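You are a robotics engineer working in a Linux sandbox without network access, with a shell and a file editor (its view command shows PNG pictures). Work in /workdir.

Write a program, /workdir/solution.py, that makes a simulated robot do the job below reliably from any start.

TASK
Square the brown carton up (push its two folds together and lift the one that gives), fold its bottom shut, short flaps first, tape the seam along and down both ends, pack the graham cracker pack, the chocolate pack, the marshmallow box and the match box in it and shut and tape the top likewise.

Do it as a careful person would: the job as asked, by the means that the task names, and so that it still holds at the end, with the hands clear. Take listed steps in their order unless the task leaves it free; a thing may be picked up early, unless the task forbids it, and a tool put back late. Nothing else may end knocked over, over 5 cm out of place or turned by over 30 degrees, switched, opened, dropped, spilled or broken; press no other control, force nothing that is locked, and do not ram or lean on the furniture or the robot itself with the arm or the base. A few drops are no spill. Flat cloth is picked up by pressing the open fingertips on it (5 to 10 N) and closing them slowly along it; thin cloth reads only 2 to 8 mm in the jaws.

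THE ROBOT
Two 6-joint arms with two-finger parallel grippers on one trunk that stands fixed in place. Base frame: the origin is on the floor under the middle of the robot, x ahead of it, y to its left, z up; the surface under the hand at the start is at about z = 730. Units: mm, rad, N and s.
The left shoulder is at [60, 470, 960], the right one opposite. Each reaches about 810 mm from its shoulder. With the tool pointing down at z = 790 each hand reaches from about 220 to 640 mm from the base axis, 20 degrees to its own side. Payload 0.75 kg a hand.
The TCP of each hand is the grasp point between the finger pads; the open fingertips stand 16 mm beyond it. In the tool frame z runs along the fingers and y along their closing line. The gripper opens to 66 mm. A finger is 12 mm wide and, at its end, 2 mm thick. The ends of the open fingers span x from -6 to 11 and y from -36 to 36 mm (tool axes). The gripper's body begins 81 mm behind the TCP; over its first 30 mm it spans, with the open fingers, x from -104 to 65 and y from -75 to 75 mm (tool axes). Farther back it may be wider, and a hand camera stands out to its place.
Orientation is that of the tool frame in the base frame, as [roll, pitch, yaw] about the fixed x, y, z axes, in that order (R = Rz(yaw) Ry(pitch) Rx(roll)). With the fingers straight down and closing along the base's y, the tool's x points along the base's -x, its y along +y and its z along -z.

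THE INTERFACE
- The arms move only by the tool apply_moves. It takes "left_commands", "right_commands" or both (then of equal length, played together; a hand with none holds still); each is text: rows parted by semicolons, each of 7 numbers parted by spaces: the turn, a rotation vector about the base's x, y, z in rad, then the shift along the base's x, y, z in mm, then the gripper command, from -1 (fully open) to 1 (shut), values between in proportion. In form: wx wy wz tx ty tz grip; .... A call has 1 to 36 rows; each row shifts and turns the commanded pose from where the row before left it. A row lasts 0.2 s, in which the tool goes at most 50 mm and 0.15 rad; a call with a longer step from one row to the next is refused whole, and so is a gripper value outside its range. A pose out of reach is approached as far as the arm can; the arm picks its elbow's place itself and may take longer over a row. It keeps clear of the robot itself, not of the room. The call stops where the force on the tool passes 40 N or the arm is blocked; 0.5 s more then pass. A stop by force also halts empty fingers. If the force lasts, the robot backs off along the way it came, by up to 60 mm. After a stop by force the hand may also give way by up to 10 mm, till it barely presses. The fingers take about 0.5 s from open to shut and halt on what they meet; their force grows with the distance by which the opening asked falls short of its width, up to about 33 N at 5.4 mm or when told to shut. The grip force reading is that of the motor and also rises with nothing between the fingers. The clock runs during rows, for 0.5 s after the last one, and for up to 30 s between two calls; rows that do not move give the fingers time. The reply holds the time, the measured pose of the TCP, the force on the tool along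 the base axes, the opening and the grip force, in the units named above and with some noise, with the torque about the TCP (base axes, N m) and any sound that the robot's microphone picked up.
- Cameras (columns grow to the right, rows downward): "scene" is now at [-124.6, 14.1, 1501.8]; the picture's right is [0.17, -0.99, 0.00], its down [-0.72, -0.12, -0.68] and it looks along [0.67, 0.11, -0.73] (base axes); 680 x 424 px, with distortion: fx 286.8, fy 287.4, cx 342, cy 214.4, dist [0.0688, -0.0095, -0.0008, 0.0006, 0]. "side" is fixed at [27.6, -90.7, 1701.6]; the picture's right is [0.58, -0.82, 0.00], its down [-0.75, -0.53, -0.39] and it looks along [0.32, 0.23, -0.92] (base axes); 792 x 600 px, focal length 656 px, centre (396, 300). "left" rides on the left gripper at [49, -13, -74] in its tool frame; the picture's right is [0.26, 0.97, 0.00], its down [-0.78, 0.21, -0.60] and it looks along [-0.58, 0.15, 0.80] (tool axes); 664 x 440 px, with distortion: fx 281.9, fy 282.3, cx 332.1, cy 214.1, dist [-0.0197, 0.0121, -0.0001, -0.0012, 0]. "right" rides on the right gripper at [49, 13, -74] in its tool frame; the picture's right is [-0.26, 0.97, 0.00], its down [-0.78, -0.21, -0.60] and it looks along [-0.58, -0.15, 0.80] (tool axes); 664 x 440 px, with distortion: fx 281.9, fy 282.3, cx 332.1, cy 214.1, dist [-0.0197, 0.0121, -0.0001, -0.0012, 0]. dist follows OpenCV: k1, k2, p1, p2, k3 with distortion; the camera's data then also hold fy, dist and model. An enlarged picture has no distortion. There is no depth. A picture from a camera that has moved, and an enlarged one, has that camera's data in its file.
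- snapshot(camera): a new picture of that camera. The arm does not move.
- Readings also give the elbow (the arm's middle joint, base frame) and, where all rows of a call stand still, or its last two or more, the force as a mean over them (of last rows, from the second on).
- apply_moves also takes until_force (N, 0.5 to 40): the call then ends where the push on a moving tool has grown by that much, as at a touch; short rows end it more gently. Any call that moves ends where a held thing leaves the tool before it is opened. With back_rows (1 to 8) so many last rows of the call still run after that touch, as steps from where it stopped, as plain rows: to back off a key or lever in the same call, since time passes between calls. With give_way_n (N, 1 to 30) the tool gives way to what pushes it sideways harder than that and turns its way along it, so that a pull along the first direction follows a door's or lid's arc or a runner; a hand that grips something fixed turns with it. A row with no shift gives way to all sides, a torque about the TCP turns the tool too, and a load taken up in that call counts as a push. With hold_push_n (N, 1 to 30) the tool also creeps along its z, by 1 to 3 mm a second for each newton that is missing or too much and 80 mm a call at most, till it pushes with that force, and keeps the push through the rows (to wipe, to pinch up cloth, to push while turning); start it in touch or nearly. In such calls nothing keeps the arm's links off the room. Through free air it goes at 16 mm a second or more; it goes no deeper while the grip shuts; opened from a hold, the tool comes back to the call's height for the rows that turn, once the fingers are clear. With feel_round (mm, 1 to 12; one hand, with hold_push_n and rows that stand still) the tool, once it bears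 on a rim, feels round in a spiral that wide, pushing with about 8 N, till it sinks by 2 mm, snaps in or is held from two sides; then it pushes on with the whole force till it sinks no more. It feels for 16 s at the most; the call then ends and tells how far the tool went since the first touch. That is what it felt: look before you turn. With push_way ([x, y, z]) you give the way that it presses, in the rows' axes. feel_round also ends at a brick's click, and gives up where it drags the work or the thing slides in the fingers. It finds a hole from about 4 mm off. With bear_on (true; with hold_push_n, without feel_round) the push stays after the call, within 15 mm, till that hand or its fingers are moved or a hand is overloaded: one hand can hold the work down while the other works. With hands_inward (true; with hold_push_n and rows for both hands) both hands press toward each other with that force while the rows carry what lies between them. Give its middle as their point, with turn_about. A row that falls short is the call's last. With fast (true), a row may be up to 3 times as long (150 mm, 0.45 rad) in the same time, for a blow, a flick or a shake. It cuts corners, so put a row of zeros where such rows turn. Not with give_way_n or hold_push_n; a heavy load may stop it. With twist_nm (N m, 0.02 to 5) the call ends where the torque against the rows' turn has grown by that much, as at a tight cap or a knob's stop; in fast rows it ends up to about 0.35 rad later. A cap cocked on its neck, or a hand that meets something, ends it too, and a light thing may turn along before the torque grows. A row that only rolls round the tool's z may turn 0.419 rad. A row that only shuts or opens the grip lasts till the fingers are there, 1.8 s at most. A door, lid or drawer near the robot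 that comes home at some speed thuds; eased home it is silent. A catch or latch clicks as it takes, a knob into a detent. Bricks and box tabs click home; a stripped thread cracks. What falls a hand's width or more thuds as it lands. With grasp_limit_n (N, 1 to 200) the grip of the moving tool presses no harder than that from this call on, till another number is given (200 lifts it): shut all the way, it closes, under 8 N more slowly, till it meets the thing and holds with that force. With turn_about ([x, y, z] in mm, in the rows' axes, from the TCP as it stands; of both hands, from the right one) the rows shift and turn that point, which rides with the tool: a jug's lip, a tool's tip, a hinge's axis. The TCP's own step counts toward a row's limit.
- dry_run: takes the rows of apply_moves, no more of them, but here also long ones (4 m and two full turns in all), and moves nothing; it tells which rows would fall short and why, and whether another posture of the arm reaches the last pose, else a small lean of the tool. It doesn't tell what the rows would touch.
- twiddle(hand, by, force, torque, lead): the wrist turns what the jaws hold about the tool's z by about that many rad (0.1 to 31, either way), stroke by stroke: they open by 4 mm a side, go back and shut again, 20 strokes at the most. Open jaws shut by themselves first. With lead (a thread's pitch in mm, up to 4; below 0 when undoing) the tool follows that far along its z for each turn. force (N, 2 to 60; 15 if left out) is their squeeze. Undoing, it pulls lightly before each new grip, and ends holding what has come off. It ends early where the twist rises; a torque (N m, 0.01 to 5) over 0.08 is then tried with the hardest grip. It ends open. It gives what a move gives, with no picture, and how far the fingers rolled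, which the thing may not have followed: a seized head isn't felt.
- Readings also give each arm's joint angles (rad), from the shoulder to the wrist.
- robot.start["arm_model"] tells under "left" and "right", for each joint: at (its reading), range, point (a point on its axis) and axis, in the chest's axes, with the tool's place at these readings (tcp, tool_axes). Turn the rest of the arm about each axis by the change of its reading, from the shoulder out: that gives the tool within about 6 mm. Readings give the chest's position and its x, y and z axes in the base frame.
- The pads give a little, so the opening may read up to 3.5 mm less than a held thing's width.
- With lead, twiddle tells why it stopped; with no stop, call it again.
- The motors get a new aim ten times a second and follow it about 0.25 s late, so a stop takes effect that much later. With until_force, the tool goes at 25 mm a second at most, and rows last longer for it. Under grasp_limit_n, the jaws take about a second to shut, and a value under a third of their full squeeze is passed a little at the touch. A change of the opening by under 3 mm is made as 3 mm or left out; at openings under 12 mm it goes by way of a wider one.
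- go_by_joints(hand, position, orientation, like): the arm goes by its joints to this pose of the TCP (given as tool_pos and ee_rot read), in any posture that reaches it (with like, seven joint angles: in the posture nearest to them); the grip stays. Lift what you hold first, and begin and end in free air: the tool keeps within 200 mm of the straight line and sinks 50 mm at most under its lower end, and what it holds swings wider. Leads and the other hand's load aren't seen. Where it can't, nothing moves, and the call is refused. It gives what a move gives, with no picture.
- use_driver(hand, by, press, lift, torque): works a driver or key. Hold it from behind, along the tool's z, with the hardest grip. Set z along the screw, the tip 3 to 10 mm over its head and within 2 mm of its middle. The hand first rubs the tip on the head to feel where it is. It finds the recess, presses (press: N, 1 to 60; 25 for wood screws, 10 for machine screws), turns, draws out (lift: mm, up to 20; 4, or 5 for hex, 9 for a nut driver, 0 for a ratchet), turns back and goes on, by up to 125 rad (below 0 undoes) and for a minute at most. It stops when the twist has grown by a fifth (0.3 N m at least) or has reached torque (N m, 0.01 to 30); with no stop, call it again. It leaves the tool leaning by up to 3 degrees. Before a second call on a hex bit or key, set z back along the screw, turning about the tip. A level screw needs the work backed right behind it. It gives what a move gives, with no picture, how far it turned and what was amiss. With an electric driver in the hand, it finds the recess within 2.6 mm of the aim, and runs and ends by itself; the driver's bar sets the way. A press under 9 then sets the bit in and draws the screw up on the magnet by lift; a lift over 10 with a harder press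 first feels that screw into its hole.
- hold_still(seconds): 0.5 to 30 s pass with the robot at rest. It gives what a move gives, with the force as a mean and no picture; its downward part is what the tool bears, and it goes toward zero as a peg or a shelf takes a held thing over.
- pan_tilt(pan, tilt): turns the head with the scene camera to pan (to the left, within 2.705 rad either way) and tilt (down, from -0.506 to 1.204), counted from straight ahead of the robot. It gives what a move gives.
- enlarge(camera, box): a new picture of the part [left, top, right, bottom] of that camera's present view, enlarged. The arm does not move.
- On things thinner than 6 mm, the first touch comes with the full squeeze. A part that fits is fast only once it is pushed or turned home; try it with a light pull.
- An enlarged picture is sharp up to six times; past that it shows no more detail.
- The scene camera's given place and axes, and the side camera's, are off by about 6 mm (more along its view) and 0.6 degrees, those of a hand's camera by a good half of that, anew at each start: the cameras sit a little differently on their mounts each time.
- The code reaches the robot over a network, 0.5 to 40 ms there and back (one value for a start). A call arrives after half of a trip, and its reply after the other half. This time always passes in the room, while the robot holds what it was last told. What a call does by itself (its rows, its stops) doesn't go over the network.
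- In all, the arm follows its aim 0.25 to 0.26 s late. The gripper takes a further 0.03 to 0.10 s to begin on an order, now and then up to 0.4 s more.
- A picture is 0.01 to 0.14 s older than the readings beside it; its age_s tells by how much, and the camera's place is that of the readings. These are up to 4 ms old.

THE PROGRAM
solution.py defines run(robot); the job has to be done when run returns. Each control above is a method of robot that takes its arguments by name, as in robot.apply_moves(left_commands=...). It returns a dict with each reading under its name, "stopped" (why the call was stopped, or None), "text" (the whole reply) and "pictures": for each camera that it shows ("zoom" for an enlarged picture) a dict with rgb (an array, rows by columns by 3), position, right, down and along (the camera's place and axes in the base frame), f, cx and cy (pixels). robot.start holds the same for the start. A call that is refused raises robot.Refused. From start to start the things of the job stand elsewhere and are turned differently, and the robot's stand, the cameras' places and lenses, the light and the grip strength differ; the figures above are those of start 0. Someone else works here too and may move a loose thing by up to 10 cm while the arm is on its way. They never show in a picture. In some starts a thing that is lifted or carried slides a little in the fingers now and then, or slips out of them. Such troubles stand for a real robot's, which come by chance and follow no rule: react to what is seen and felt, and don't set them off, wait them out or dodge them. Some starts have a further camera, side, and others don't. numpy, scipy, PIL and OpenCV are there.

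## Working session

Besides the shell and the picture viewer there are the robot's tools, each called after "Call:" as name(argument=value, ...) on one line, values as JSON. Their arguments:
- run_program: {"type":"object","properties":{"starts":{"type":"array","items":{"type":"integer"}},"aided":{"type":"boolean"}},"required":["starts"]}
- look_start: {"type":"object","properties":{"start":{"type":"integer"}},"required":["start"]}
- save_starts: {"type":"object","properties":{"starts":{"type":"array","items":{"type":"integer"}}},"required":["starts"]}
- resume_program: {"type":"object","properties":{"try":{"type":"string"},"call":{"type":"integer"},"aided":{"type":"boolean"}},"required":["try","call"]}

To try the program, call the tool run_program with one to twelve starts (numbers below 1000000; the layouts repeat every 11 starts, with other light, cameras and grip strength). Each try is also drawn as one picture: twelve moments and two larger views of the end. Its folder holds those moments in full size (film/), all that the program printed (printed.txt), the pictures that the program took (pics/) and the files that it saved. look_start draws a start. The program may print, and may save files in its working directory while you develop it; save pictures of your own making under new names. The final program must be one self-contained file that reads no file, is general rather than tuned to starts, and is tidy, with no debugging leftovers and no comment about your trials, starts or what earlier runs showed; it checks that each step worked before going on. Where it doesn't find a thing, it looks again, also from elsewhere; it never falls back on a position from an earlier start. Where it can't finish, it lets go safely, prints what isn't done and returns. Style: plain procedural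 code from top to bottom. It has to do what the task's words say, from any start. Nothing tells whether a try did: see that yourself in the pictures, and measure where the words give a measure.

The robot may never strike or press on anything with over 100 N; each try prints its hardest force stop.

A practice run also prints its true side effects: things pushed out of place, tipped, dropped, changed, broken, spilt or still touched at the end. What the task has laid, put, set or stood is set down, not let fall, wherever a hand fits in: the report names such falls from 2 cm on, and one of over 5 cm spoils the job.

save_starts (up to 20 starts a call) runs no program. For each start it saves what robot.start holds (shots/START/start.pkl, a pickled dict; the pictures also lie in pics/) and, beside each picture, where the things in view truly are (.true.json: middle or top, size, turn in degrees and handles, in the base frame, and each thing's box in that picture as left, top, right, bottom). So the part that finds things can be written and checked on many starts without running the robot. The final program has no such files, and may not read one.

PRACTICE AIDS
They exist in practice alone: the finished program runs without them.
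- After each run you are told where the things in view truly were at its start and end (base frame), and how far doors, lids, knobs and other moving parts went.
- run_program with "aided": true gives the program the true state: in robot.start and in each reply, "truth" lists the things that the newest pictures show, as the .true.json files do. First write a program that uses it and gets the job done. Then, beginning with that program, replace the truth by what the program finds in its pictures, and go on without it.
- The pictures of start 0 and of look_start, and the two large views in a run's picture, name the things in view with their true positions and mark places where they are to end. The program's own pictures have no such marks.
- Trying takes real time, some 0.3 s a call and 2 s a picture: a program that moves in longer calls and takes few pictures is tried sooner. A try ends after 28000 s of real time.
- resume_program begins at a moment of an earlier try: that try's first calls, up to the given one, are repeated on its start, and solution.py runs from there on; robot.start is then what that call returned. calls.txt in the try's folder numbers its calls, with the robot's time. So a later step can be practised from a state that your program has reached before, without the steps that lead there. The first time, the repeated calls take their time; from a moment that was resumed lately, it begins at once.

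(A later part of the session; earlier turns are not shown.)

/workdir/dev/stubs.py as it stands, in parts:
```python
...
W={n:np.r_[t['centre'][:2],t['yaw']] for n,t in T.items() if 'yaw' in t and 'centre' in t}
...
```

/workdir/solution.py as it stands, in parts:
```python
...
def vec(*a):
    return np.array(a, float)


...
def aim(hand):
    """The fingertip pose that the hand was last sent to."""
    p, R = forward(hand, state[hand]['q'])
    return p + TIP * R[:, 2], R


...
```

```bash
cd /workdir && cat src/6square.py src/7flaps.py
```

```text
# ---------------------------------------------------------------- squaring the carton up

BENCH = vec(385, 55, -90)


def edgewise(toward, lean):
    """Tool orientation that leans on the fingers' edge, the tips ahead and the camera on top."""
    return frame(leaning(toward, lean), np.cross(toward, Z))


def find_tube(guess):
    """The lying tube's pose and the angle of its short walls, which are near a guess."""
    view = scene_view(placed(vec(140, 0, 60), guess), 750)
    rims = [(view, 0, *rim(view, ('card',), ('table', 'paper')))]
    fits = [fit_outlines(rims, lambda numbers: [placed(lying(numbers[3]), numbers)], guess + vec(0, 0, 0, more), (20, 20, 5, 15))
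            for more in (0, -25, 15)]
    numbers, doubt, count = max(fits, key=lambda fit: fit[2])
    note('   tube', numbers, doubt, count, len(rims[0][2]), 'true', true_tube())
    need(count > 45 and doubt.max() < 4, 'the carton is not where it was')
    return numbers


def drag():
    """Slide the flat carton under two fingertips to where both hands can work on it."""
    for _ in range(7):
        flat = find_flat()[0]
        note('   flat', flat, true_tube())
        if np.all(np.abs(flat - BENCH) < (16, 16, 4.5)):
            return flat
        for lean in (10, 14, 18, 22):
            tips = [{hand: (placed(vec(along, 0, 10), flat + (BENCH - flat) * part), edgewise(-SIDE[hand] * Y, lean))
                     for hand, along in zip(HANDS, (35, 325))} for part in np.linspace(0, 1, 6)]
            if all(posture(hand, (p - 12 * SIDE[hand] * Y, R)) is not None for pair in tips for hand, (p, R) in pair.items()):
                break
        jaws(0, 0)
        for hand in HANDS:
            travel(hand, raised(tips[0][hand], 70))
        move(**{hand: raised(tips[0][hand], 8) for hand in HANDS}, step=15)
        need(creep({hand: -Z for hand in HANDS}, 30, give=6), 'the fingers do not find the carton')
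        rep('   on it')
        deeper = {hand: np.clip((35 - np.linalg.norm(force(hand))) / 2.5, 0, 4) for hand in HANDS}
        depth = {hand: (aim(hand)[0] - tips[0][hand][0])[2] - deeper[hand] for hand in HANDS}
        move(**{hand: [raised(pair[hand], depth[hand]) for pair in tips] for hand in HANDS}, step=10)
        move(**{hand: (aim(hand)[0] + np.clip(lag(hand), -8, 8) * vec(1, 1, 0), aim(hand)[1]) for hand in HANDS}, step=4)
        rep('   dragged')
        move(**{hand: raised(tips[-1][hand], 70) for hand in HANDS}, step=10)
        park(*HANDS)
    raise Trouble('the flat carton does not follow the fingers')


def squeeze_open(flat, height):
    """Push the folds together, the right one at a height, and lift that one. Returns the path of its hand if it gave."""
    across = turn(Z, flat[2]) @ X
    stop, fold = placed(-21 * X, flat), placed((LENGTH + WIDTH + 16) * X, flat)
    hook = frame(leaning(-across, 25), -across)
    outer = -33 * hook[:, 1]
    ready = {'left': (stop + 10 * Z, edgewise(across, 18)), 'right': (fold - outer + 10 * Z, hook)}
    jaws(0, 66)
    for hand in HANDS:
        travel(hand, raised(ready[hand], 90))
    move(**ready, step=20)
    settle(*HANDS)
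    need(creep({hand: -Z for hand in HANDS}, 26), 'the fingers do not find the table')
    rep('   table')
    table = tip('right')[2]
    go('right', ((fold - outer) * vec(1, 1, 0) + (table + height) * Z, hook), step=5)
    settle('right', within=0.5)
    need(creep({'right': -across}, 62, step=2.5), 'the fingers do not find the folds')
    rep('   folds')
    stop, hinge, span = aim('left')[0], tip('right') - WIDTH * across - 5.6 * Z, np.linalg.norm(tip('right') + outer - tip('left'))
    note('   height', tip('right')[2] - table, 'span', span)

    def lifted(angle, push):
        return hinge + (WIDTH - push) * (np.cos(np.radians(angle)) * across + np.sin(np.radians(angle)) * Z), hook

    def backing(push, lean=18):
        return stop + push * across + (lean - 18) * 0.2 * Z, edgewise(across, lean)

    gave = move(left=[backing(8), backing(14), backing(14), backing(11)],
                right=[lifted(3, 11), lifted(7, 18), lifted(14, 18), lifted(24, 14)], step=3)
    rep('   24'); note('   span', np.linalg.norm(tip('right') + outer - tip('left')) - span)
    if gave and np.linalg.norm(tip('right') + outer - tip('left')) < span - 4:
        return lifted, backing
    move(left=backing(-6), right=lifted(1, -8), step=8)
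    return None


def square():
    """Open the flat carton, and bend it past square for long enough that it rests square."""
    for height in (10, 8.5, 11.5, 7, 10):
        flat = drag()
        paths = squeeze_open(flat, height)
        if paths:
            break
        move(**{hand: raised(aim(hand), 90) for hand in HANDS})
        park(*HANDS)
    need(paths, 'the folds do not give')
    lifted, backing = paths
    move(left=[backing(6, 26), backing(5, 35)], right=[lifted(32, 12), lifted(45, 11)], step=8)
    go('right', [lifted(angle, push) for angle, push in ((55, 11), (65, 12), (75, 14), (84, 16), (90, 17))], step=8)
    rep('   90')
    go('left', [raised(backing(-6, 35), 8), raised(backing(-30, 30), 70), raised(backing(-170, 18), 220)], step=15)
    go('right', [lifted(angle, push) for angle, push in ((98, 17), (106, 15), (114, 12), (122, 9), (130, 7), (137, 6))], step=8)
    rep('   135')
    state['robot'].hold_still(seconds=10)
    shift('right', 130 * Z, step=25)
    park(*HANDS)
    *pose, angle = find_tube(np.r_[flat, 90])
    need(angle > 70, 'the carton does not stay square')
    state['box'] = np.r_[placed((LENGTH + WIDTH * np.cos(np.radians(angle))) / 2 * X, pose)[:2], pose[2]]


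def is_standing():
    """Get clear, and see whether the tube stands on its flaps or lies on its side."""
    park(*HANDS)
    upended, (x, y, yaw) = see_carton([np.array(lying(90)) - LENGTH / 2 * X, standing(UPENDED, 0, 0)], 90)
    state['box'] = vec(x, y, yaw % 180 - 180)
    state.pop('bulk', None)
    if upended:
        stands(box=vec(x, y, (yaw + 120) % 180 - 120), rim=UPENDED, short=0, long=0)
    return upended


def stand_up():
    """Pinch the upper bottom flap, and set the tube down on its top flaps."""
    if is_standing():
        return
    middle, pinch = placed((WIDTH / 2 + 3) * Z, state['box']), vec(0, -95, WIDTH / 2 + 2)
    facing, final = state['box'][2], FLAP_STATION[2] - 180
    goal = placed(0 * Z, FLAP_STATION)
    aside = goal - 45 * Y

    def hanging(place, yaw, pitch, clearance):
        attitude = turn(Z, yaw) @ turn(X, -pitch)
        centre = np.array(place)
        centre[2] = TABLE + 132 * np.sin(np.radians(pitch)) + 82 * np.cos(np.radians(pitch)) + clearance
        return centre + attitude @ pinch, attitude @ frame(Y, -Z)

    inward, R = turn(Z, facing) @ Y, hanging(middle, facing, 25, 0)[1]
    on_flap = middle + turn(Z, facing) @ pinch
    jaws(right=56)
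    travel('right', (on_flap - 65 * inward + 100 * Z, R))
    go('right', [(on_flap - 65 * inward + 8 * Z, R), (on_flap, R)], step=15)
    settle('right')
    state['right']['gap'] = 0
    go('right', (on_flap + 45 * inward - 45 * R[:, 2], R), step=6)
    jaws(right=0)
    need(gap('right') > 0.5, 'the fingers missed the flap')
    go('right', hanging(middle, facing, 25, 30), step=12)
    parts = np.linspace(0, 1, 7)[1:]
    tipping = [hanging(middle + (aside - middle) * part ** 0.5, facing + (-135 - facing) * part ** 2, 25 + 65 * part, 32) for part in parts]
    turning = [hanging(aside + (goal - aside) * part ** 2, -135 + (final + 135) * part, 90, 32 - 8 * part) for part in parts]
    need(go('right', tipping + turning, step=20), 'the carton slipped')
    go('right', hanging(goal, final, 90, 0), step=6)
    rep('   stood', 'right')
    jaws(right=40)
    shift('right', 75 * Z)
    stands(box=FLAP_STATION, rim=UPENDED, short=0, long=0)
    need(is_standing(), 'the carton does not stand')


# ---------------------------------------------------------------- folding the flaps

# Height of the upper long flaps' creases above the table; the short flaps' lie a little lower.
UPENDED, UPRIGHT, STEP = 182., 103., 4.
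# Poses of the standing carton: its middle, and the yaw of its seam.
FLAP_STATION = vec(372, -45, -45)
TAPE_STATION = {UPENDED: vec(365, -120, -12), UPRIGHT: vec(400, -115, -12)}


def standing(rim_height, short, long):
    """The standing carton, with its upper flaps bent inward by these angles."""
    parts = [block(vec(LENGTH + 2 * BOARD, WIDTH + 2 * BOARD, rim_height - 6))]
    for yaw, angle in ((0, short), (180, short), (-90, long), (90, long)):
        reach, half, crease = (WIDTH / 2, LENGTH / 2 - 2, rim_height - 2) if yaw % 180 else (LENGTH / 2, WIDTH / 2 - 3, rim_height - 6)
        end = (-reach + FLAP * np.sin(np.radians(angle)), crease + FLAP * np.cos(np.radians(angle)))
        parts.append(np.array(slab((-reach, crease), end, half)) @ turn(Z, yaw).T)
    return parts


def stands(**news):
    """Note the standing carton's pose (box), its rim's height, or how far its short or long flaps are bent inward."""
    state.update(news)
    flare = FLAP * np.sin(np.radians(max(0, -state['long'])))
    size = vec(LENGTH / 2 + 5, WIDTH / 2 + 5 + flare, state['rim'] + 5 + FLAP * (state['long'] < 80))
    state['bulk'] = placed(0 * Z, state['box']), box_axes()[0], size


def fit_carton(view, shapes, yaws=(0,)):
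    """Which of these shapes the carton has in a view, and its pose; None if none of them fits."""
    rims = [(view, 0, *rim(view, ('card',), ('table', 'paper'), most=500))]
    fits = [(*fit_outlines(rims, lambda pose: [placed(parts, pose)], state['box'] + yaw * Z, (20, 20, 8), (gate, 25, 10, 5, 3)), k)
            for k, parts in enumerate(shapes) for yaw in yaws for gate in (30, 110)]
    pose, doubt, count, shape = max(fits, key=lambda fit: fit[2])
    empty = share(view, placed(shapes[shape], pose), 'table')
    note('   box', view['camera'], pose, doubt, [fit[2] for fit in fits], len(rims[0][2]), round(100 * empty), 'true', true_box())
    return (shape, pose) if count > 60 and empty < 0.1 and doubt.max() < 3 else None


def see_carton(shapes, height):
    """Look for the carton, first as it last stood, then turned any way."""
    for view in looks(placed(height * Z, state['box']), 680):
        found = fit_carton(view, shapes)
        if not found or np.abs(found[1] - state['box']).max() > 15:
            found = fit_carton(view, shapes, range(-60, 91, 30))
        if found:
            return found
    raise Trouble('the carton is not in sight')


def box_parts():
    return standing(state['rim'], state['short'], state['long'])


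def find_box():
    """Look where the carton stands now."""
    stands(box=see_carton([box_parts()], state['rim'] - 20)[1])


def expect_box():
    """With the hands at the ready, see that nobody has moved the carton meanwhile."""
    found = fit_carton(scene_view(on_box(0, 0, -20), 680), [box_parts()])
    need(not found or np.abs(found[1] - state['box']).max() < 15, 'the carton has been moved')


def on_box(x, y, z):
    """A point given along the seam, to its left and above the rim."""
    return placed(vec(x, y, state['rim'] + z), state['box'])


def box_axes():
    return turn(Z, state['box'][2]) @ X, turn(Z, state['box'][2]) @ Y


def pushing(toward, lean):
    """Tool orientation that leans on the fingers' edge, the tips ahead and the camera below."""
    return edgewise(unit(toward), lean) @ turn(Z, 180)


def on_flap(crease, inward, angle, radius, off, R):
    """The pose of shut fingers that touch the outer face of a flap, bent inward by an angle."""
    along = np.sin(np.radians(angle)) * inward + np.cos(np.radians(angle)) * Z
    outer = np.sin(np.radians(angle)) * Z - np.cos(np.radians(angle)) * inward
    return crease + radius * along + (2 + off + 5.5 * abs(R[:, 0] @ outer) + 2 * abs(R[:, 1] @ outer)) * outer, R


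def fold_short():
    """Bend both short flaps far into the carton, for long enough that they rest level."""
    seam, _ = box_axes()

    def at(angle, off=0):
        # The hands lean far, which keeps their bodies out from between the long flaps.
        radius, lean = np.clip(85 - angle / 1.5, 42, 55), np.clip(167 - angle, 25, 48)
        return {hand: on_flap(on_box(-113 * SIDE[hand], 0, -STEP), SIDE[hand] * seam, angle, radius, off, pushing(SIDE[hand] * seam, lean))
                for hand in HANDS}

    jaws(0, 0)
    for hand in HANDS:
        travel(hand, at(0, off=30)[hand])
    expect_box()
    move(**at(0, off=20), step=15)
    settle(*HANDS)
    bent = move(**together([at(angle) for angle in range(0, 166, 15)]), step=8) and all(lag(hand)[2] > -20 for hand in HANDS)
    rep('   bent')
    state['robot'].hold_still(seconds=12)
    move(**together([at(angle) for angle in range(140, 50, -20)]), step=10)
    move(**{hand: raised(aim(hand), 90) for hand in HANDS})
    stands(short=87)
    park(*HANDS)
    need(bent, 'a short flap did not go down')


def bring_box(goal):
    """Take the carton by its right long flap to a pose, unless it stands there."""
    for _ in range(4):
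        find_box()
        start, lift = state['box'], 25 if state['rim'] == UPENDED else 2
        if np.all(np.abs(start - goal) < (9, 9, 5)):
            return
        bent = turn(X, -state['long'])
        R = bent @ turn(Y, -0.55 * state['long']) @ DOWN

        def at(part, radius=48, height=0):
            pose = start + (goal - start) * part
            return placed(vec(0, -WIDTH / 2 - BOARD / 2, state['rim'] + height) + radius * bent @ Z, pose), turn(Z, pose[2]) @ R

        jaws(right=56)
        travel('right', at(0, 115))
        go('right', at(0), step=15)
        settle('right')
        jaws(right=0)
        rep('   pinched', 'right')
        need(gap('right') > 0.5, 'the fingers missed the flap')
        go('right', [at(part, height=lift) for part in np.linspace(0, 1, 4)], step=12)
        go('right', at(1), step=6)
        settle('right', within=2)
        jaws(right=40)
        go('right', at(1, 125), step=15)
        stands(box=goal)
        park('right')
    raise Trouble('the carton does not stay where it is put')


def holding_down(along, height, aside=0, lean=42, skew=40):
    """The pose of the open left hand across the seam, at a height above the shut flaps."""
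    return on_box(along, aside, 6.5 + height), pushing(turn(Z, -skew) @ box_axes()[0], lean)


def fold_long():
    """Fold both long flaps, and leave the left hand holding them down."""
    seam, side = box_axes()
    attitude = {'left': pushing(0.3 * seam - side, 48), 'right': pushing(side - 0.2 * seam, 48)}

    def at(angle, off=-6, radius=62):
        return {hand: on_flap(on_box(15, 81.5 * SIDE[hand], 0), -SIDE[hand] * side, angle, radius, off, attitude[hand]) for hand in HANDS}

    first = state['long'] - 20
    jaws(0, 0)
    for hand in HANDS:
        travel(hand, raised(at(first, 5, 105)[hand], 40))
    expect_box()
    move(**together([at(first, 5, 105), at(first, 5)]), step=15)
    settle(*HANDS)
    for angle in np.linspace(first, 30, 7)[1:]:
        move(**at(angle), step=8)
        if any(np.linalg.norm(lag(hand)) > 18 for hand in HANDS):
            rep('   jam')
            move(**at(first, 5), step=8)
            raise Trouble('the long flaps jam')
    rep('   30')
    move(**together([at(angle) for angle in (45, 60, 75, 90)]), step=8)
    rep('   90')
    state['robot'].hold_still(seconds=10)
    stands(long=52)
    go('left', [at(angle, 0)['left'] for angle in (80, 60, 40)], step=15)
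    state['left']['gap'] = 66
    go('left', holding_down(-45, 75, 25))
    go('left', [holding_down(-45, height, aside) for height, aside in ((45, 14), (22, 6), (0, 0), (-20, 0))], step=8)
    p, R = aim('right')
    go('right', [(p + 25 * Z, R), (p + 70 * Z - 70 * side, R)], step=15)
    stands(long=90, tacked=False)
    park('right')
    rep('   held', 'left'); dlook(on_box(0, 0, 0), 500, 'held')


def fold_flaps():
    station = TAPE_STATION[state['rim']]
    if state['long'] <= 0:
        bring_box(FLAP_STATION)
        fold_short()
        bring_box(np.r_[np.clip(state['edge'] + 100, station[0], 400), station[1:]])
    else:
        find_box()
    fold_long()
```

```bash
cd /workdir && cat src/8atape.py src/8bturn.py src/8cpack.py src/8drun.py
```

```text
# ---------------------------------------------------------------- taping

END = LENGTH / 2 + BOARD
WRIST_UNDER = vec(0, 0, 0, -1.8, -0.8, -2.5)


def gun_attitude(yaw, pitch, roll=90):
    return turn(Z, yaw) @ turn(Y, pitch) @ turn(X, roll)


def wielding(roller, attitude):
    """The right hand's pose that puts the gun's roller at a place."""
    place, R = state['held']
    return roller + attitude @ (place - ROLLER), attitude @ R


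def rolling(along, height, pitch, aside=0):
    """The right hand's pose with the roller at a place along the seam, and at a height above the shut flaps."""
    return wielding(on_box(along, aside + state['track'], 2 + height), gun_attitude(state['box'][2], pitch))


def beside():
    return rolling(END + 25, UPENDED - state['rim'], 80, -170)


def on_nose(pose):
    """Poses that roll the gun up from lying at a pose till it stands on its roller, and lift it."""
    poses = []
    for part in np.linspace(0, 1, 11):
        attitude = gun_attitude(pose[2] - (pose[2] + 5) * part, 55 * part, 90 * part)
        height = ROLLER[2] * abs(attitude[2, 2]) + 12 * np.hypot(*attitude[2, :2])
        poses.append(wielding(placed(np.r_[ROLLER[:2], height], pose), attitude))
    return poses + [wielding(vec(520, -350, 800), gun_attitude(-8, 60))]


def take_gun():
    try:
        return take('right', GUN, find_gun(), WORK_GRIP, 22, FULL_SQUEEZE, WRIST_UNDER)
    except Trouble:
        if not parked('right'):
            let_go('right')
            park('right')
        raise


def lift_gun(pose):
    note('   gun', pose, tr('tape gun'))
    need(go('right', on_nose(pose), step=15) and swing('right', beside()), 'the tape gun slipped')
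    go('right', rolling(END + 15, max(40, UPENDED - state['rim']), 80, -80), step=20)


def lay_gun():
    p, R = aim('right')
    roller = p + R @ state['held'][1].T @ (ROLLER - state['held'][0])
    poses = on_nose(GUN_DOCK)[::-1]
    if gap('right') > 15:
        if roller[1] > -320:
            go('right', [raised((p, R), max(0, on_box(0, 0, 25)[2] - roller[2])), beside()])
        swing('right', poses[0], vec(0, 0, 0, -2, -0.8, 0.8))
        go('right', poses[1:], step=15)
    let_go('right')
    park('right')


def sight_gun():
    """Hold the gun over the far end, and see how far it has swung in the fingers and where the carton stands."""
    go('right', rolling(END + 5, 40, 80), step=12)
    settle('right', within=2)
    p, R = tip_pose('right')
    view = scene_view(p - 110 * Z, 400)
    band = np.array([[[x, -40, z] for x in range(30, 130, 5)] for z in (-3, 0, 9, 13, 45, 49, 58, 61)], float)

    def match(grip):
        hue, saturation, _ = sample(view, 'hsv', p + (band - grip[0]) @ grip[1] @ R.T).T
        rows = (saturation * (np.abs(hue - 30) < 15)).mean(axis=0)
        return rows[2:6].mean() - rows[[0, 1, 6, 7]].mean()

    grips = [(WORK_GRIP[0], turn(Y, swung) @ WORK_GRIP[1]) for swung in np.arange(-12, 12.1, 0.25)]
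    scores = np.convolve([match(grip) for grip in grips], np.ones(7) / 7, 'same')
    note('   swung', np.argmax(scores) / 4 - 12, 'score', round(100 * scores.max()))
    need(scores.max() > 0.15 and gap('right') > 15, 'the tape gun is not in the hand as it should be')
    state['held'] = grips[np.argmax(scores)]
    find_box()
    gunlog('sighted', False)


def hold_box(along):
    """Press the carton down with the left hand, behind or before its middle."""
    lean, skew = (42, 40) if along < 0 else (55, 80)
    travel('left', holding_down(along, 70, 0, lean, skew))
    go('left', holding_down(along, 5, 0, lean, skew))
    go('left', holding_down(along, -22, 0, lean, skew), step=6)
    rep('   holding', 'left')


def release_box():
    if not parked('left'):
        shift('left', 70 * Z)
        park('left')


def press_roller(poses, twist):
    """Go through poses till the tape is heard to take or the gun bears a twist; returns the number of the last one."""
    def torque():
        return np.array(state['reading']['right_ft_torque']) @ box_axes()[1]

    free, rips = torque(), state['rips']
    for k, pose in enumerate(poses):
        need(go('right', pose, step=4), 'the tape gun ran into something')
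        if state['rips'] > rips or abs(torque() - free) > twist:
            break
    gunlog('press %d' % k, False)
    return k


def tape_far_end(more):
    go('right', [rolling(END + 24, 25, 85), rolling(END + 22, -52, 85)], step=8)
    settle('right', within=2)
    depth = 4 * press_roller([rolling(END - 4 * k, -52, 85) for k in range(11)], 0.8) + 4 + more
    go('right', [rolling(END - depth, height, 85) for height in (-52, -4)], step=4)
    gunlog('up')
    go('right', [rolling(END + 20, -8, 85), rolling(END + 20, 25, 85)], step=8)


def tape_top(more):
    def at(along, height):
        return rolling(along, height, 72.5 + along / 15)

    rips = state['rips']
    go('right', at(END - 22, 26), step=8)
    settle('right', within=1.5)
    need(creep({'right': -Z}, 36, give=6, step=3), 'the roller does not find the carton')
    height = 26 + (aim('right')[0] - at(END - 22, 26)[0])[2] - 3 - more
    gunlog('down %.0f' % height, False)
    go('right', [at(END - 13, height), at(END - 75, height)], step=4)
    gunlog('top')
    state['tacked'] |= state['rips'] > rips
    need(state['tacked'], 'the tape does not take on the flaps')
    release_box()
    find_box()
    go('right', at(-END - 3, height + 2), step=4)
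    gunlog('top')
    go('right', at(-END - 3, 25), step=8)


def tape_near_end(more):
    pitch, onward = (22, 6) if state['rim'] == UPENDED else (26, 3)

    def at(depth, height):
        return rolling(-END - 12 + depth, height + 0.9 * depth, pitch)

    go('right', [rolling(-END - 30, 25, 45), rolling(-END - 30, 0, pitch)], step=8)
    hold_box(30)
    go('right', rolling(-END - 22, -10, pitch), step=4)
    settle('right', within=2)
    depth = 3 * press_roller([at(3 * k, -10) for k in range(10)], 0.7) + onward + more
    go('right', [at(depth, -10), at(depth, -50)], step=4)
    gunlog('down')
    go('right', [rolling(-END - 30, -45, pitch + 3), rolling(-END - 30, 0, 35)], step=6)
    go('right', [rolling(-END - 30, 60, 45), rolling(-END - 30, 60, 60, -120)], step=12)


def bare(view, places):
    """Whether there is a stretch without tape among places on the seam, given along it and above the shut flaps."""
    points = np.array([[[on_box(along, middle + aside, 2 + height) for aside in range(-9, 10, 2)] for along, height in places]
                       for middle in (-45, 0, 45)])
    right, seam, left = np.log(10 + np.median(sample(view, 'rgb', points), axis=2))
    contrast = np.min([np.linalg.norm(seam - card, axis=1) for card in (left, right, (left + right) / 2)], axis=0)
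    note('   tape', np.round(100 * contrast).astype(int))
    return bool(np.any(np.convolve(contrast < 0.05, np.ones(3), 'valid') == 3))


def untaped():
    """Which of the far end, the top and the near end still lack tape."""
    find_box()
    view = scene_view(on_box(-20, 0, 0), 450)
    top = bare(view, [(along, 0) for along in np.arange(-END + 5, END - 4, 4)])
    near = bare(view, [(-END, -depth) for depth in range(6, 48, 4)])
    view = view_from('right', [on_box(END + 100, aside, 110) for aside in (-80, -110, -140)], on_box(END, 0, -30))
    need(view, 'the far end cannot be seen')
    return bare(view, [(END, -depth) for depth in range(6, 48, 4)]), top, near


def lay_strip(more, track):
    """Run the gun up the far end, along the seam and down the near end, `more` mm deeper and `track` mm to the left."""
    pose = take_gun()
    state.update(held=WORK_GRIP, track=track)
    try:
        lift_gun(pose)
        go('left', holding_down(-45, -22), step=6)
        sight_gun()
        tape_far_end(more)
        sight_gun()
        tape_top(more)
        tape_near_end(more)
        release_box()
    finally:
        lay_gun()


def tape_seam():
    for more, track in ((0, 0), (2, 0), (3, 7), (3, -7), (6, 0), (5, 0)):
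        try:
            if state['tacked']:
                release_box()
                find_box()
                hold_box(-45)
            lay_strip(more, track)
            need(not any(untaped()), 'a part of the seam is bare')
            return
        except Trouble as trouble:
            note('   TROUBLE', repr(trouble), where(trouble)); dlook(w=900, tag='trouble')
            print('Taping again, as %s.' % trouble)
    raise Trouble('the tape does not take all along the seam')


# ---------------------------------------------------------------- turning the carton over

ON_END_STATION, UPRIGHT_STATION = vec(375, -15, 0), vec(375, -35, -5)
FLARE = -56.


def on_end():
    """Get clear, and see whether the carton stands on one end, with its mouth toward the robot."""
    park(*HANDS)
    parts = standing(UPRIGHT, 0, 0)
    tipped, pose = see_carton([parts, [np.asarray(part) @ turn(Y, -90).T + vec(90, 0, END) for part in parts]], 110)
    stands(box=pose)
    if tipped:
        state['bulk'] = *state['bulk'][:2], vec(95, WIDTH / 2 + 5, 2 * END)
    return tipped


def tip_over():
    """Clamp the long walls near one end between the backs of the shut fingers, and lift: the carton swings onto the other end."""
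    if on_end():
        return
    start = np.r_[placed(-75 * X, state['box'])[:2], state['box'][2]]

    def clamping(part, half, clearance=0):
        pose, angle = start + (ON_END_STATION + 30 * X - start) * part, np.pi / 2 * part
        side = turn(Z, pose[2]) @ Y
        back = turn(side, 82 * part - 42) @ Z
        height = (UPENDED - 58) * np.cos(angle) + (END + 75) * np.sin(angle) + clearance
        return {hand: (placed(vec(0, SIDE[hand] * half, height), pose), frame(-back - 0.445 * SIDE[hand] * side, -side)) for hand in HANDS}

    def excess():
        return (lag('right') - lag('left')) @ unit(aim('left')[0] - aim('right')[0]) - 14

    jaws(0, 0)
    for hand in HANDS:
        travel(hand, clamping(0, 130)[hand])
    expect_box()
    move(**clamping(0, 98), step=15)
    settle(*HANDS)
    half = 94
    while excess() < 0:
        half -= 2
        need(half > 66 and move(**clamping(0, half), step=4), 'the hands do not get hold of the carton')
    for part in np.linspace(0, 1, 7)[1:]:
        move(**clamping(part, half, 16), step=12)
        note('   part', part, half, excess())
        need(excess() > -10, 'the carton slipped from the hands')
        half += np.clip(excess(), -6, 6) / 2
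    move(**clamping(1, half, -4), step=4)
    move(**together([clamping(1, 105), clamping(1, 135)]), step=8)
    stands(box=ON_END_STATION)
    state['bulk'] = *state['bulk'][:2], vec(95, WIDTH / 2 + 5, 2 * END)
    need(on_end(), 'the carton did not tip over')


def set_upright():
    """Pinch the right long flap of the carton on end, and lift: the carton swings onto its bottom."""
    if not on_end():
        return
    start = np.r_[placed(-60 * X, state['box'])[:2], state['box'][2]]

    def pinching(part, clearance=0, off=0):
        pose, angle = start + (UPRIGHT_STATION + 25 * X - start) * part, np.pi / 2 * part
        R = turn(Z, pose[2]) @ turn(Y, 90 * part - 68) @ DOWN
        height = (END + 25) * np.cos(angle) + 153 * np.sin(angle) + clearance
        return placed(vec(0, -WIDTH / 2 - BOARD / 2, height), pose) - off * R[:, 2], R

    jaws(right=56)
    travel('right', pinching(0, off=65))
    go('right', pinching(0), step=15)
    settle('right')
    jaws(right=0)
    rep('   pinched', 'right')
    need(gap('right') > 0.5, 'the fingers missed the flap')
    go('right', [pinching(part, 25) for part in np.linspace(0, 1, 5)[1:]], step=12)
    go('right', pinching(1), step=6)
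    rep('   upright', 'right')
    jaws(right=40)
    go('right', pinching(1, off=70), step=15)
    stands(box=UPRIGHT_STATION)
    need(not on_end(), 'the carton did not come upright')


def turn_over():
    insist(tip_over)
    insist(set_upright)
    stands(rim=UPRIGHT, short=0, long=0)


def flare():
    """Bend both long flaps outward for good, to make room for the hand."""
    bring_box(PACKING_STATION)

    def at(angle, radius=55):
        reach, rise = radius * np.sin(np.radians(angle)), radius * np.cos(np.radians(angle))
        return {hand: (on_box(0, SIDE[hand] * (WIDTH / 2 + 33 + reach), rise), turn(Z, state['box'][2]) @ DOWN) for hand in HANDS}

    jaws(66, 66)
    for hand in HANDS:
        travel(hand, raised(at(-25)[hand], 60))
    expect_box()
    move(**at(-25), step=15)
    settle(*HANDS)
    move(**together([at(angle) for angle in (0, 15, 30, 45, 60, 75, 92)]), step=8)
    rep('   flared')
    state['robot'].hold_still(seconds=10)
    move(**together([at(angle) for angle in (75, 60, 45, 30)]), step=10)
    move(**{hand: raised(aim(hand), 70) for hand in HANDS})
    stands(long=FLARE)
    park(*HANDS)


# ---------------------------------------------------------------- packing

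# Each pack's place along the seam and the height of its bed. They lie across the seam: the low ones at the ends,
# where the short flaps dip, and the tall ones stacked between.
STOWAGE = {'chocolate pack': (-70, 7), 'match box': (70, 7), 'graham cracker pack': (0, 4), 'marshmallow box': (0, 44)}


def way_in(name, pose, grip, about_face):
    """The left hand's poses from a pack on the table to its place; at the ends the hand leans away from the wall."""
    along, bed = STOWAGE[name]
    lean = -20 * np.sign(along)
    attitude = turn(Z, state['box'][2]) @ turn(Y, lean) @ turn(Z, about_face)
    R = attitude @ grip[1]
    aside = 5 * np.sign(R[:, 0] @ box_axes()[1])
    rest = bed + 4 + PACKS[name][1][1] / 2 * abs(np.sin(np.radians(lean))) - state['rim']
    halfway = (pose + np.r_[on_box(along, 190, 0)[:2], state['box'][2] + about_face]) / 2
    return [gripping(pose, grip, 175), gripping(halfway, grip, 175)] + [
        (on_box(along, y, z) + attitude @ grip[0], R) for y, z in ((190, 72), (50, 66), (aside, 15), (aside, rest))]


def stow(name):
    size = PACKS[name][1]
    pose = fetch(name)
    bring_box(PACKING_STATION)
    options = []
    for grip in packing_grips(pose, size):
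        for about_face in (90, -90, 270, -270):
            start = posture('left', gripping(pose, grip))
            planned = plan({'left': way_in(name, pose, grip, about_face)}, 30, {'left': start})
            if planned:
                options.append((abs(planned['left'][-1][5] - start[5]), grip, about_face))
    need(options, 'there is no way into the carton for the ' + name)
    _, grip, about_face = min(options, key=lambda option: option[0])
    pose = take('left', pack_model(name), pose, grip, size[1], PACK_SQUEEZE)
    note('   pose', pose, tr(name), about_face, grip[1][0, 0])
    carry(name, pose, grip, gripping(pose, grip, 175), 20)
    found = fit_carton(scene_view(on_box(0, 0, -20), 680), [box_parts()])
    if found and np.abs(found[1] - state['box']).max() > 5:
        stands(box=found[1])
    *over, mouth, rest = way_in(name, pose, grip, about_face)
    for way, step in ((over + [mouth], 20), (raised(rest, 15), 12), (rest, 5)):
        carry(name, pose, grip, way, step)
        settle('left')
    rep('   down', 'left')
    jaws(left=66, grasp_limit_n=FULL_SQUEEZE)
    go('left', raised(rest, 30), step=5)
    go('left', raised(rest, 65), step=12)
    go('left', [mouth, over[-1]], step=20)
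    park('left')
    note('   lies', tr(name))


def centre(name):
    """See that the top pack lies midway between the short flaps, which have to pass it."""
    colour, size = PACKS[name]
    bed = STOWAGE[name][1] * Z
    model = [((colour,), ('inside',), [block(size) + bed])]
    for _ in range(4):
        find_box()
        goal, seam = state['box'] + 90 * Z, box_axes()[0]
        seen = next((pose for pose in (locate(model, view, goal) for view in looks(on_box(0, 0, -20), 680)) if pose is not None), None)
        need(seen is not None, 'the %s is not on the stack' % name)
        note('   off', seen - goal, tr(name))
        if np.abs((placed(block(size), seen) - on_box(0, 0, 0)) @ seam).max() < size[1] / 2 + 6:
            return
        grip = max(((place + bed, R) for place, R in pack_grips(seen, size)), key=lambda grip: ease('left', gripping(seen, grip)))
        pose = take('left', model, seen, grip, size[1], PACK_SQUEEZE)
        go('left', [gripping(pose, grip, 5), gripping(pose + goal - seen, grip, 5), gripping(pose + goal - seen, grip, 2)], step=4)
        settle('left')
        let_go('left')
        park('left')
    raise Trouble('the %s does not stay in the middle' % name)


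def pack():
    insist(flare)
    for name in STOWAGE:
        insist(stow, name)
    insist(centre, name)


# ---------------------------------------------------------------- the job

def tidy_up():
    withdraw()
    if 'gun home' in state:
        insist(shove_gun, state['gun home'])


def run(robot):
    job = [('taking stock', survey), ('making room', make_room), ('squaring the carton up', lambda: insist(square)),
           ('standing it up', lambda: insist(stand_up)), ('folding the bottom shut', lambda: insist(fold_flaps)),
           ('taping the bottom', tape_seam), ('turning it over', turn_over), ('packing it', pack),
           ('folding the top shut', lambda: insist(fold_flaps)), ('taping the top', tape_seam)]
    begin(robot)
    try:
        while job:
            job[0][1]()
            del job[0]
        print('The carton is packed, shut and taped.')
    except (Trouble, robot.Refused) as trouble:
        print('Stopped, as %s. Not done: %s.' % (trouble, ', '.join(name for name, _ in job)))
    try:
        tidy_up()
    except (Trouble, robot.Refused) as trouble:
        print('Not done: putting the tape gun back, as %s.' % trouble)
```

```bash
cd /workdir && cat >> dev/stubs.py <<'EOF'
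_go=go
def go(hand,path,step=30.):
    if __import__('inspect').stack(0)[1].function=='slide' and step==6:
        W[seen['pack']]=W[seen['pack']]+.88*(path[0]-aim('left')[0])*vec(1,1,0)
    return _go(hand,path,step)
EOF
(for s in 2 5; do timeout 500 python3 -W ignore dev/mock.py $s q 2>&1 | tail -4; done); head -c 600 solution.py | head -3; tail -5 solution.py
```

```text
2 ok 472 moves 1104.8 s
   tight: carry/l r594 j0.09 d85; drag/l r580 j0.07 d120; fold_short/r r588 j0.27 d204; set_upright/r r589 j0.24 d15; stow/l r594 j0.10 d85;
5 ok 445 moves 1051.9 s
   tight: slide/l r358 j0.59 d15; carry/l r594 j0.14 d25; fold_short/r r588 j0.27 d204; set_upright/r r589 j0.24 d15; stow/l r594 j0.15 d85;
import cv2
import numpy as np
from scipy.optimize import least_squares
def LOOK(): rep('   mv'); dlook((400,-60,850),700)

STEPS=['survey', 'make_room', 'insist(square)', 'insist(stand_up)', 'insist(fold_flaps)', 'tape_seam', 'turn_over', 'pack', 'insist(*[fold_flaps])', 'tape_seam(*[])', 'tidy_up']
BYE=True
RESUME=None
```

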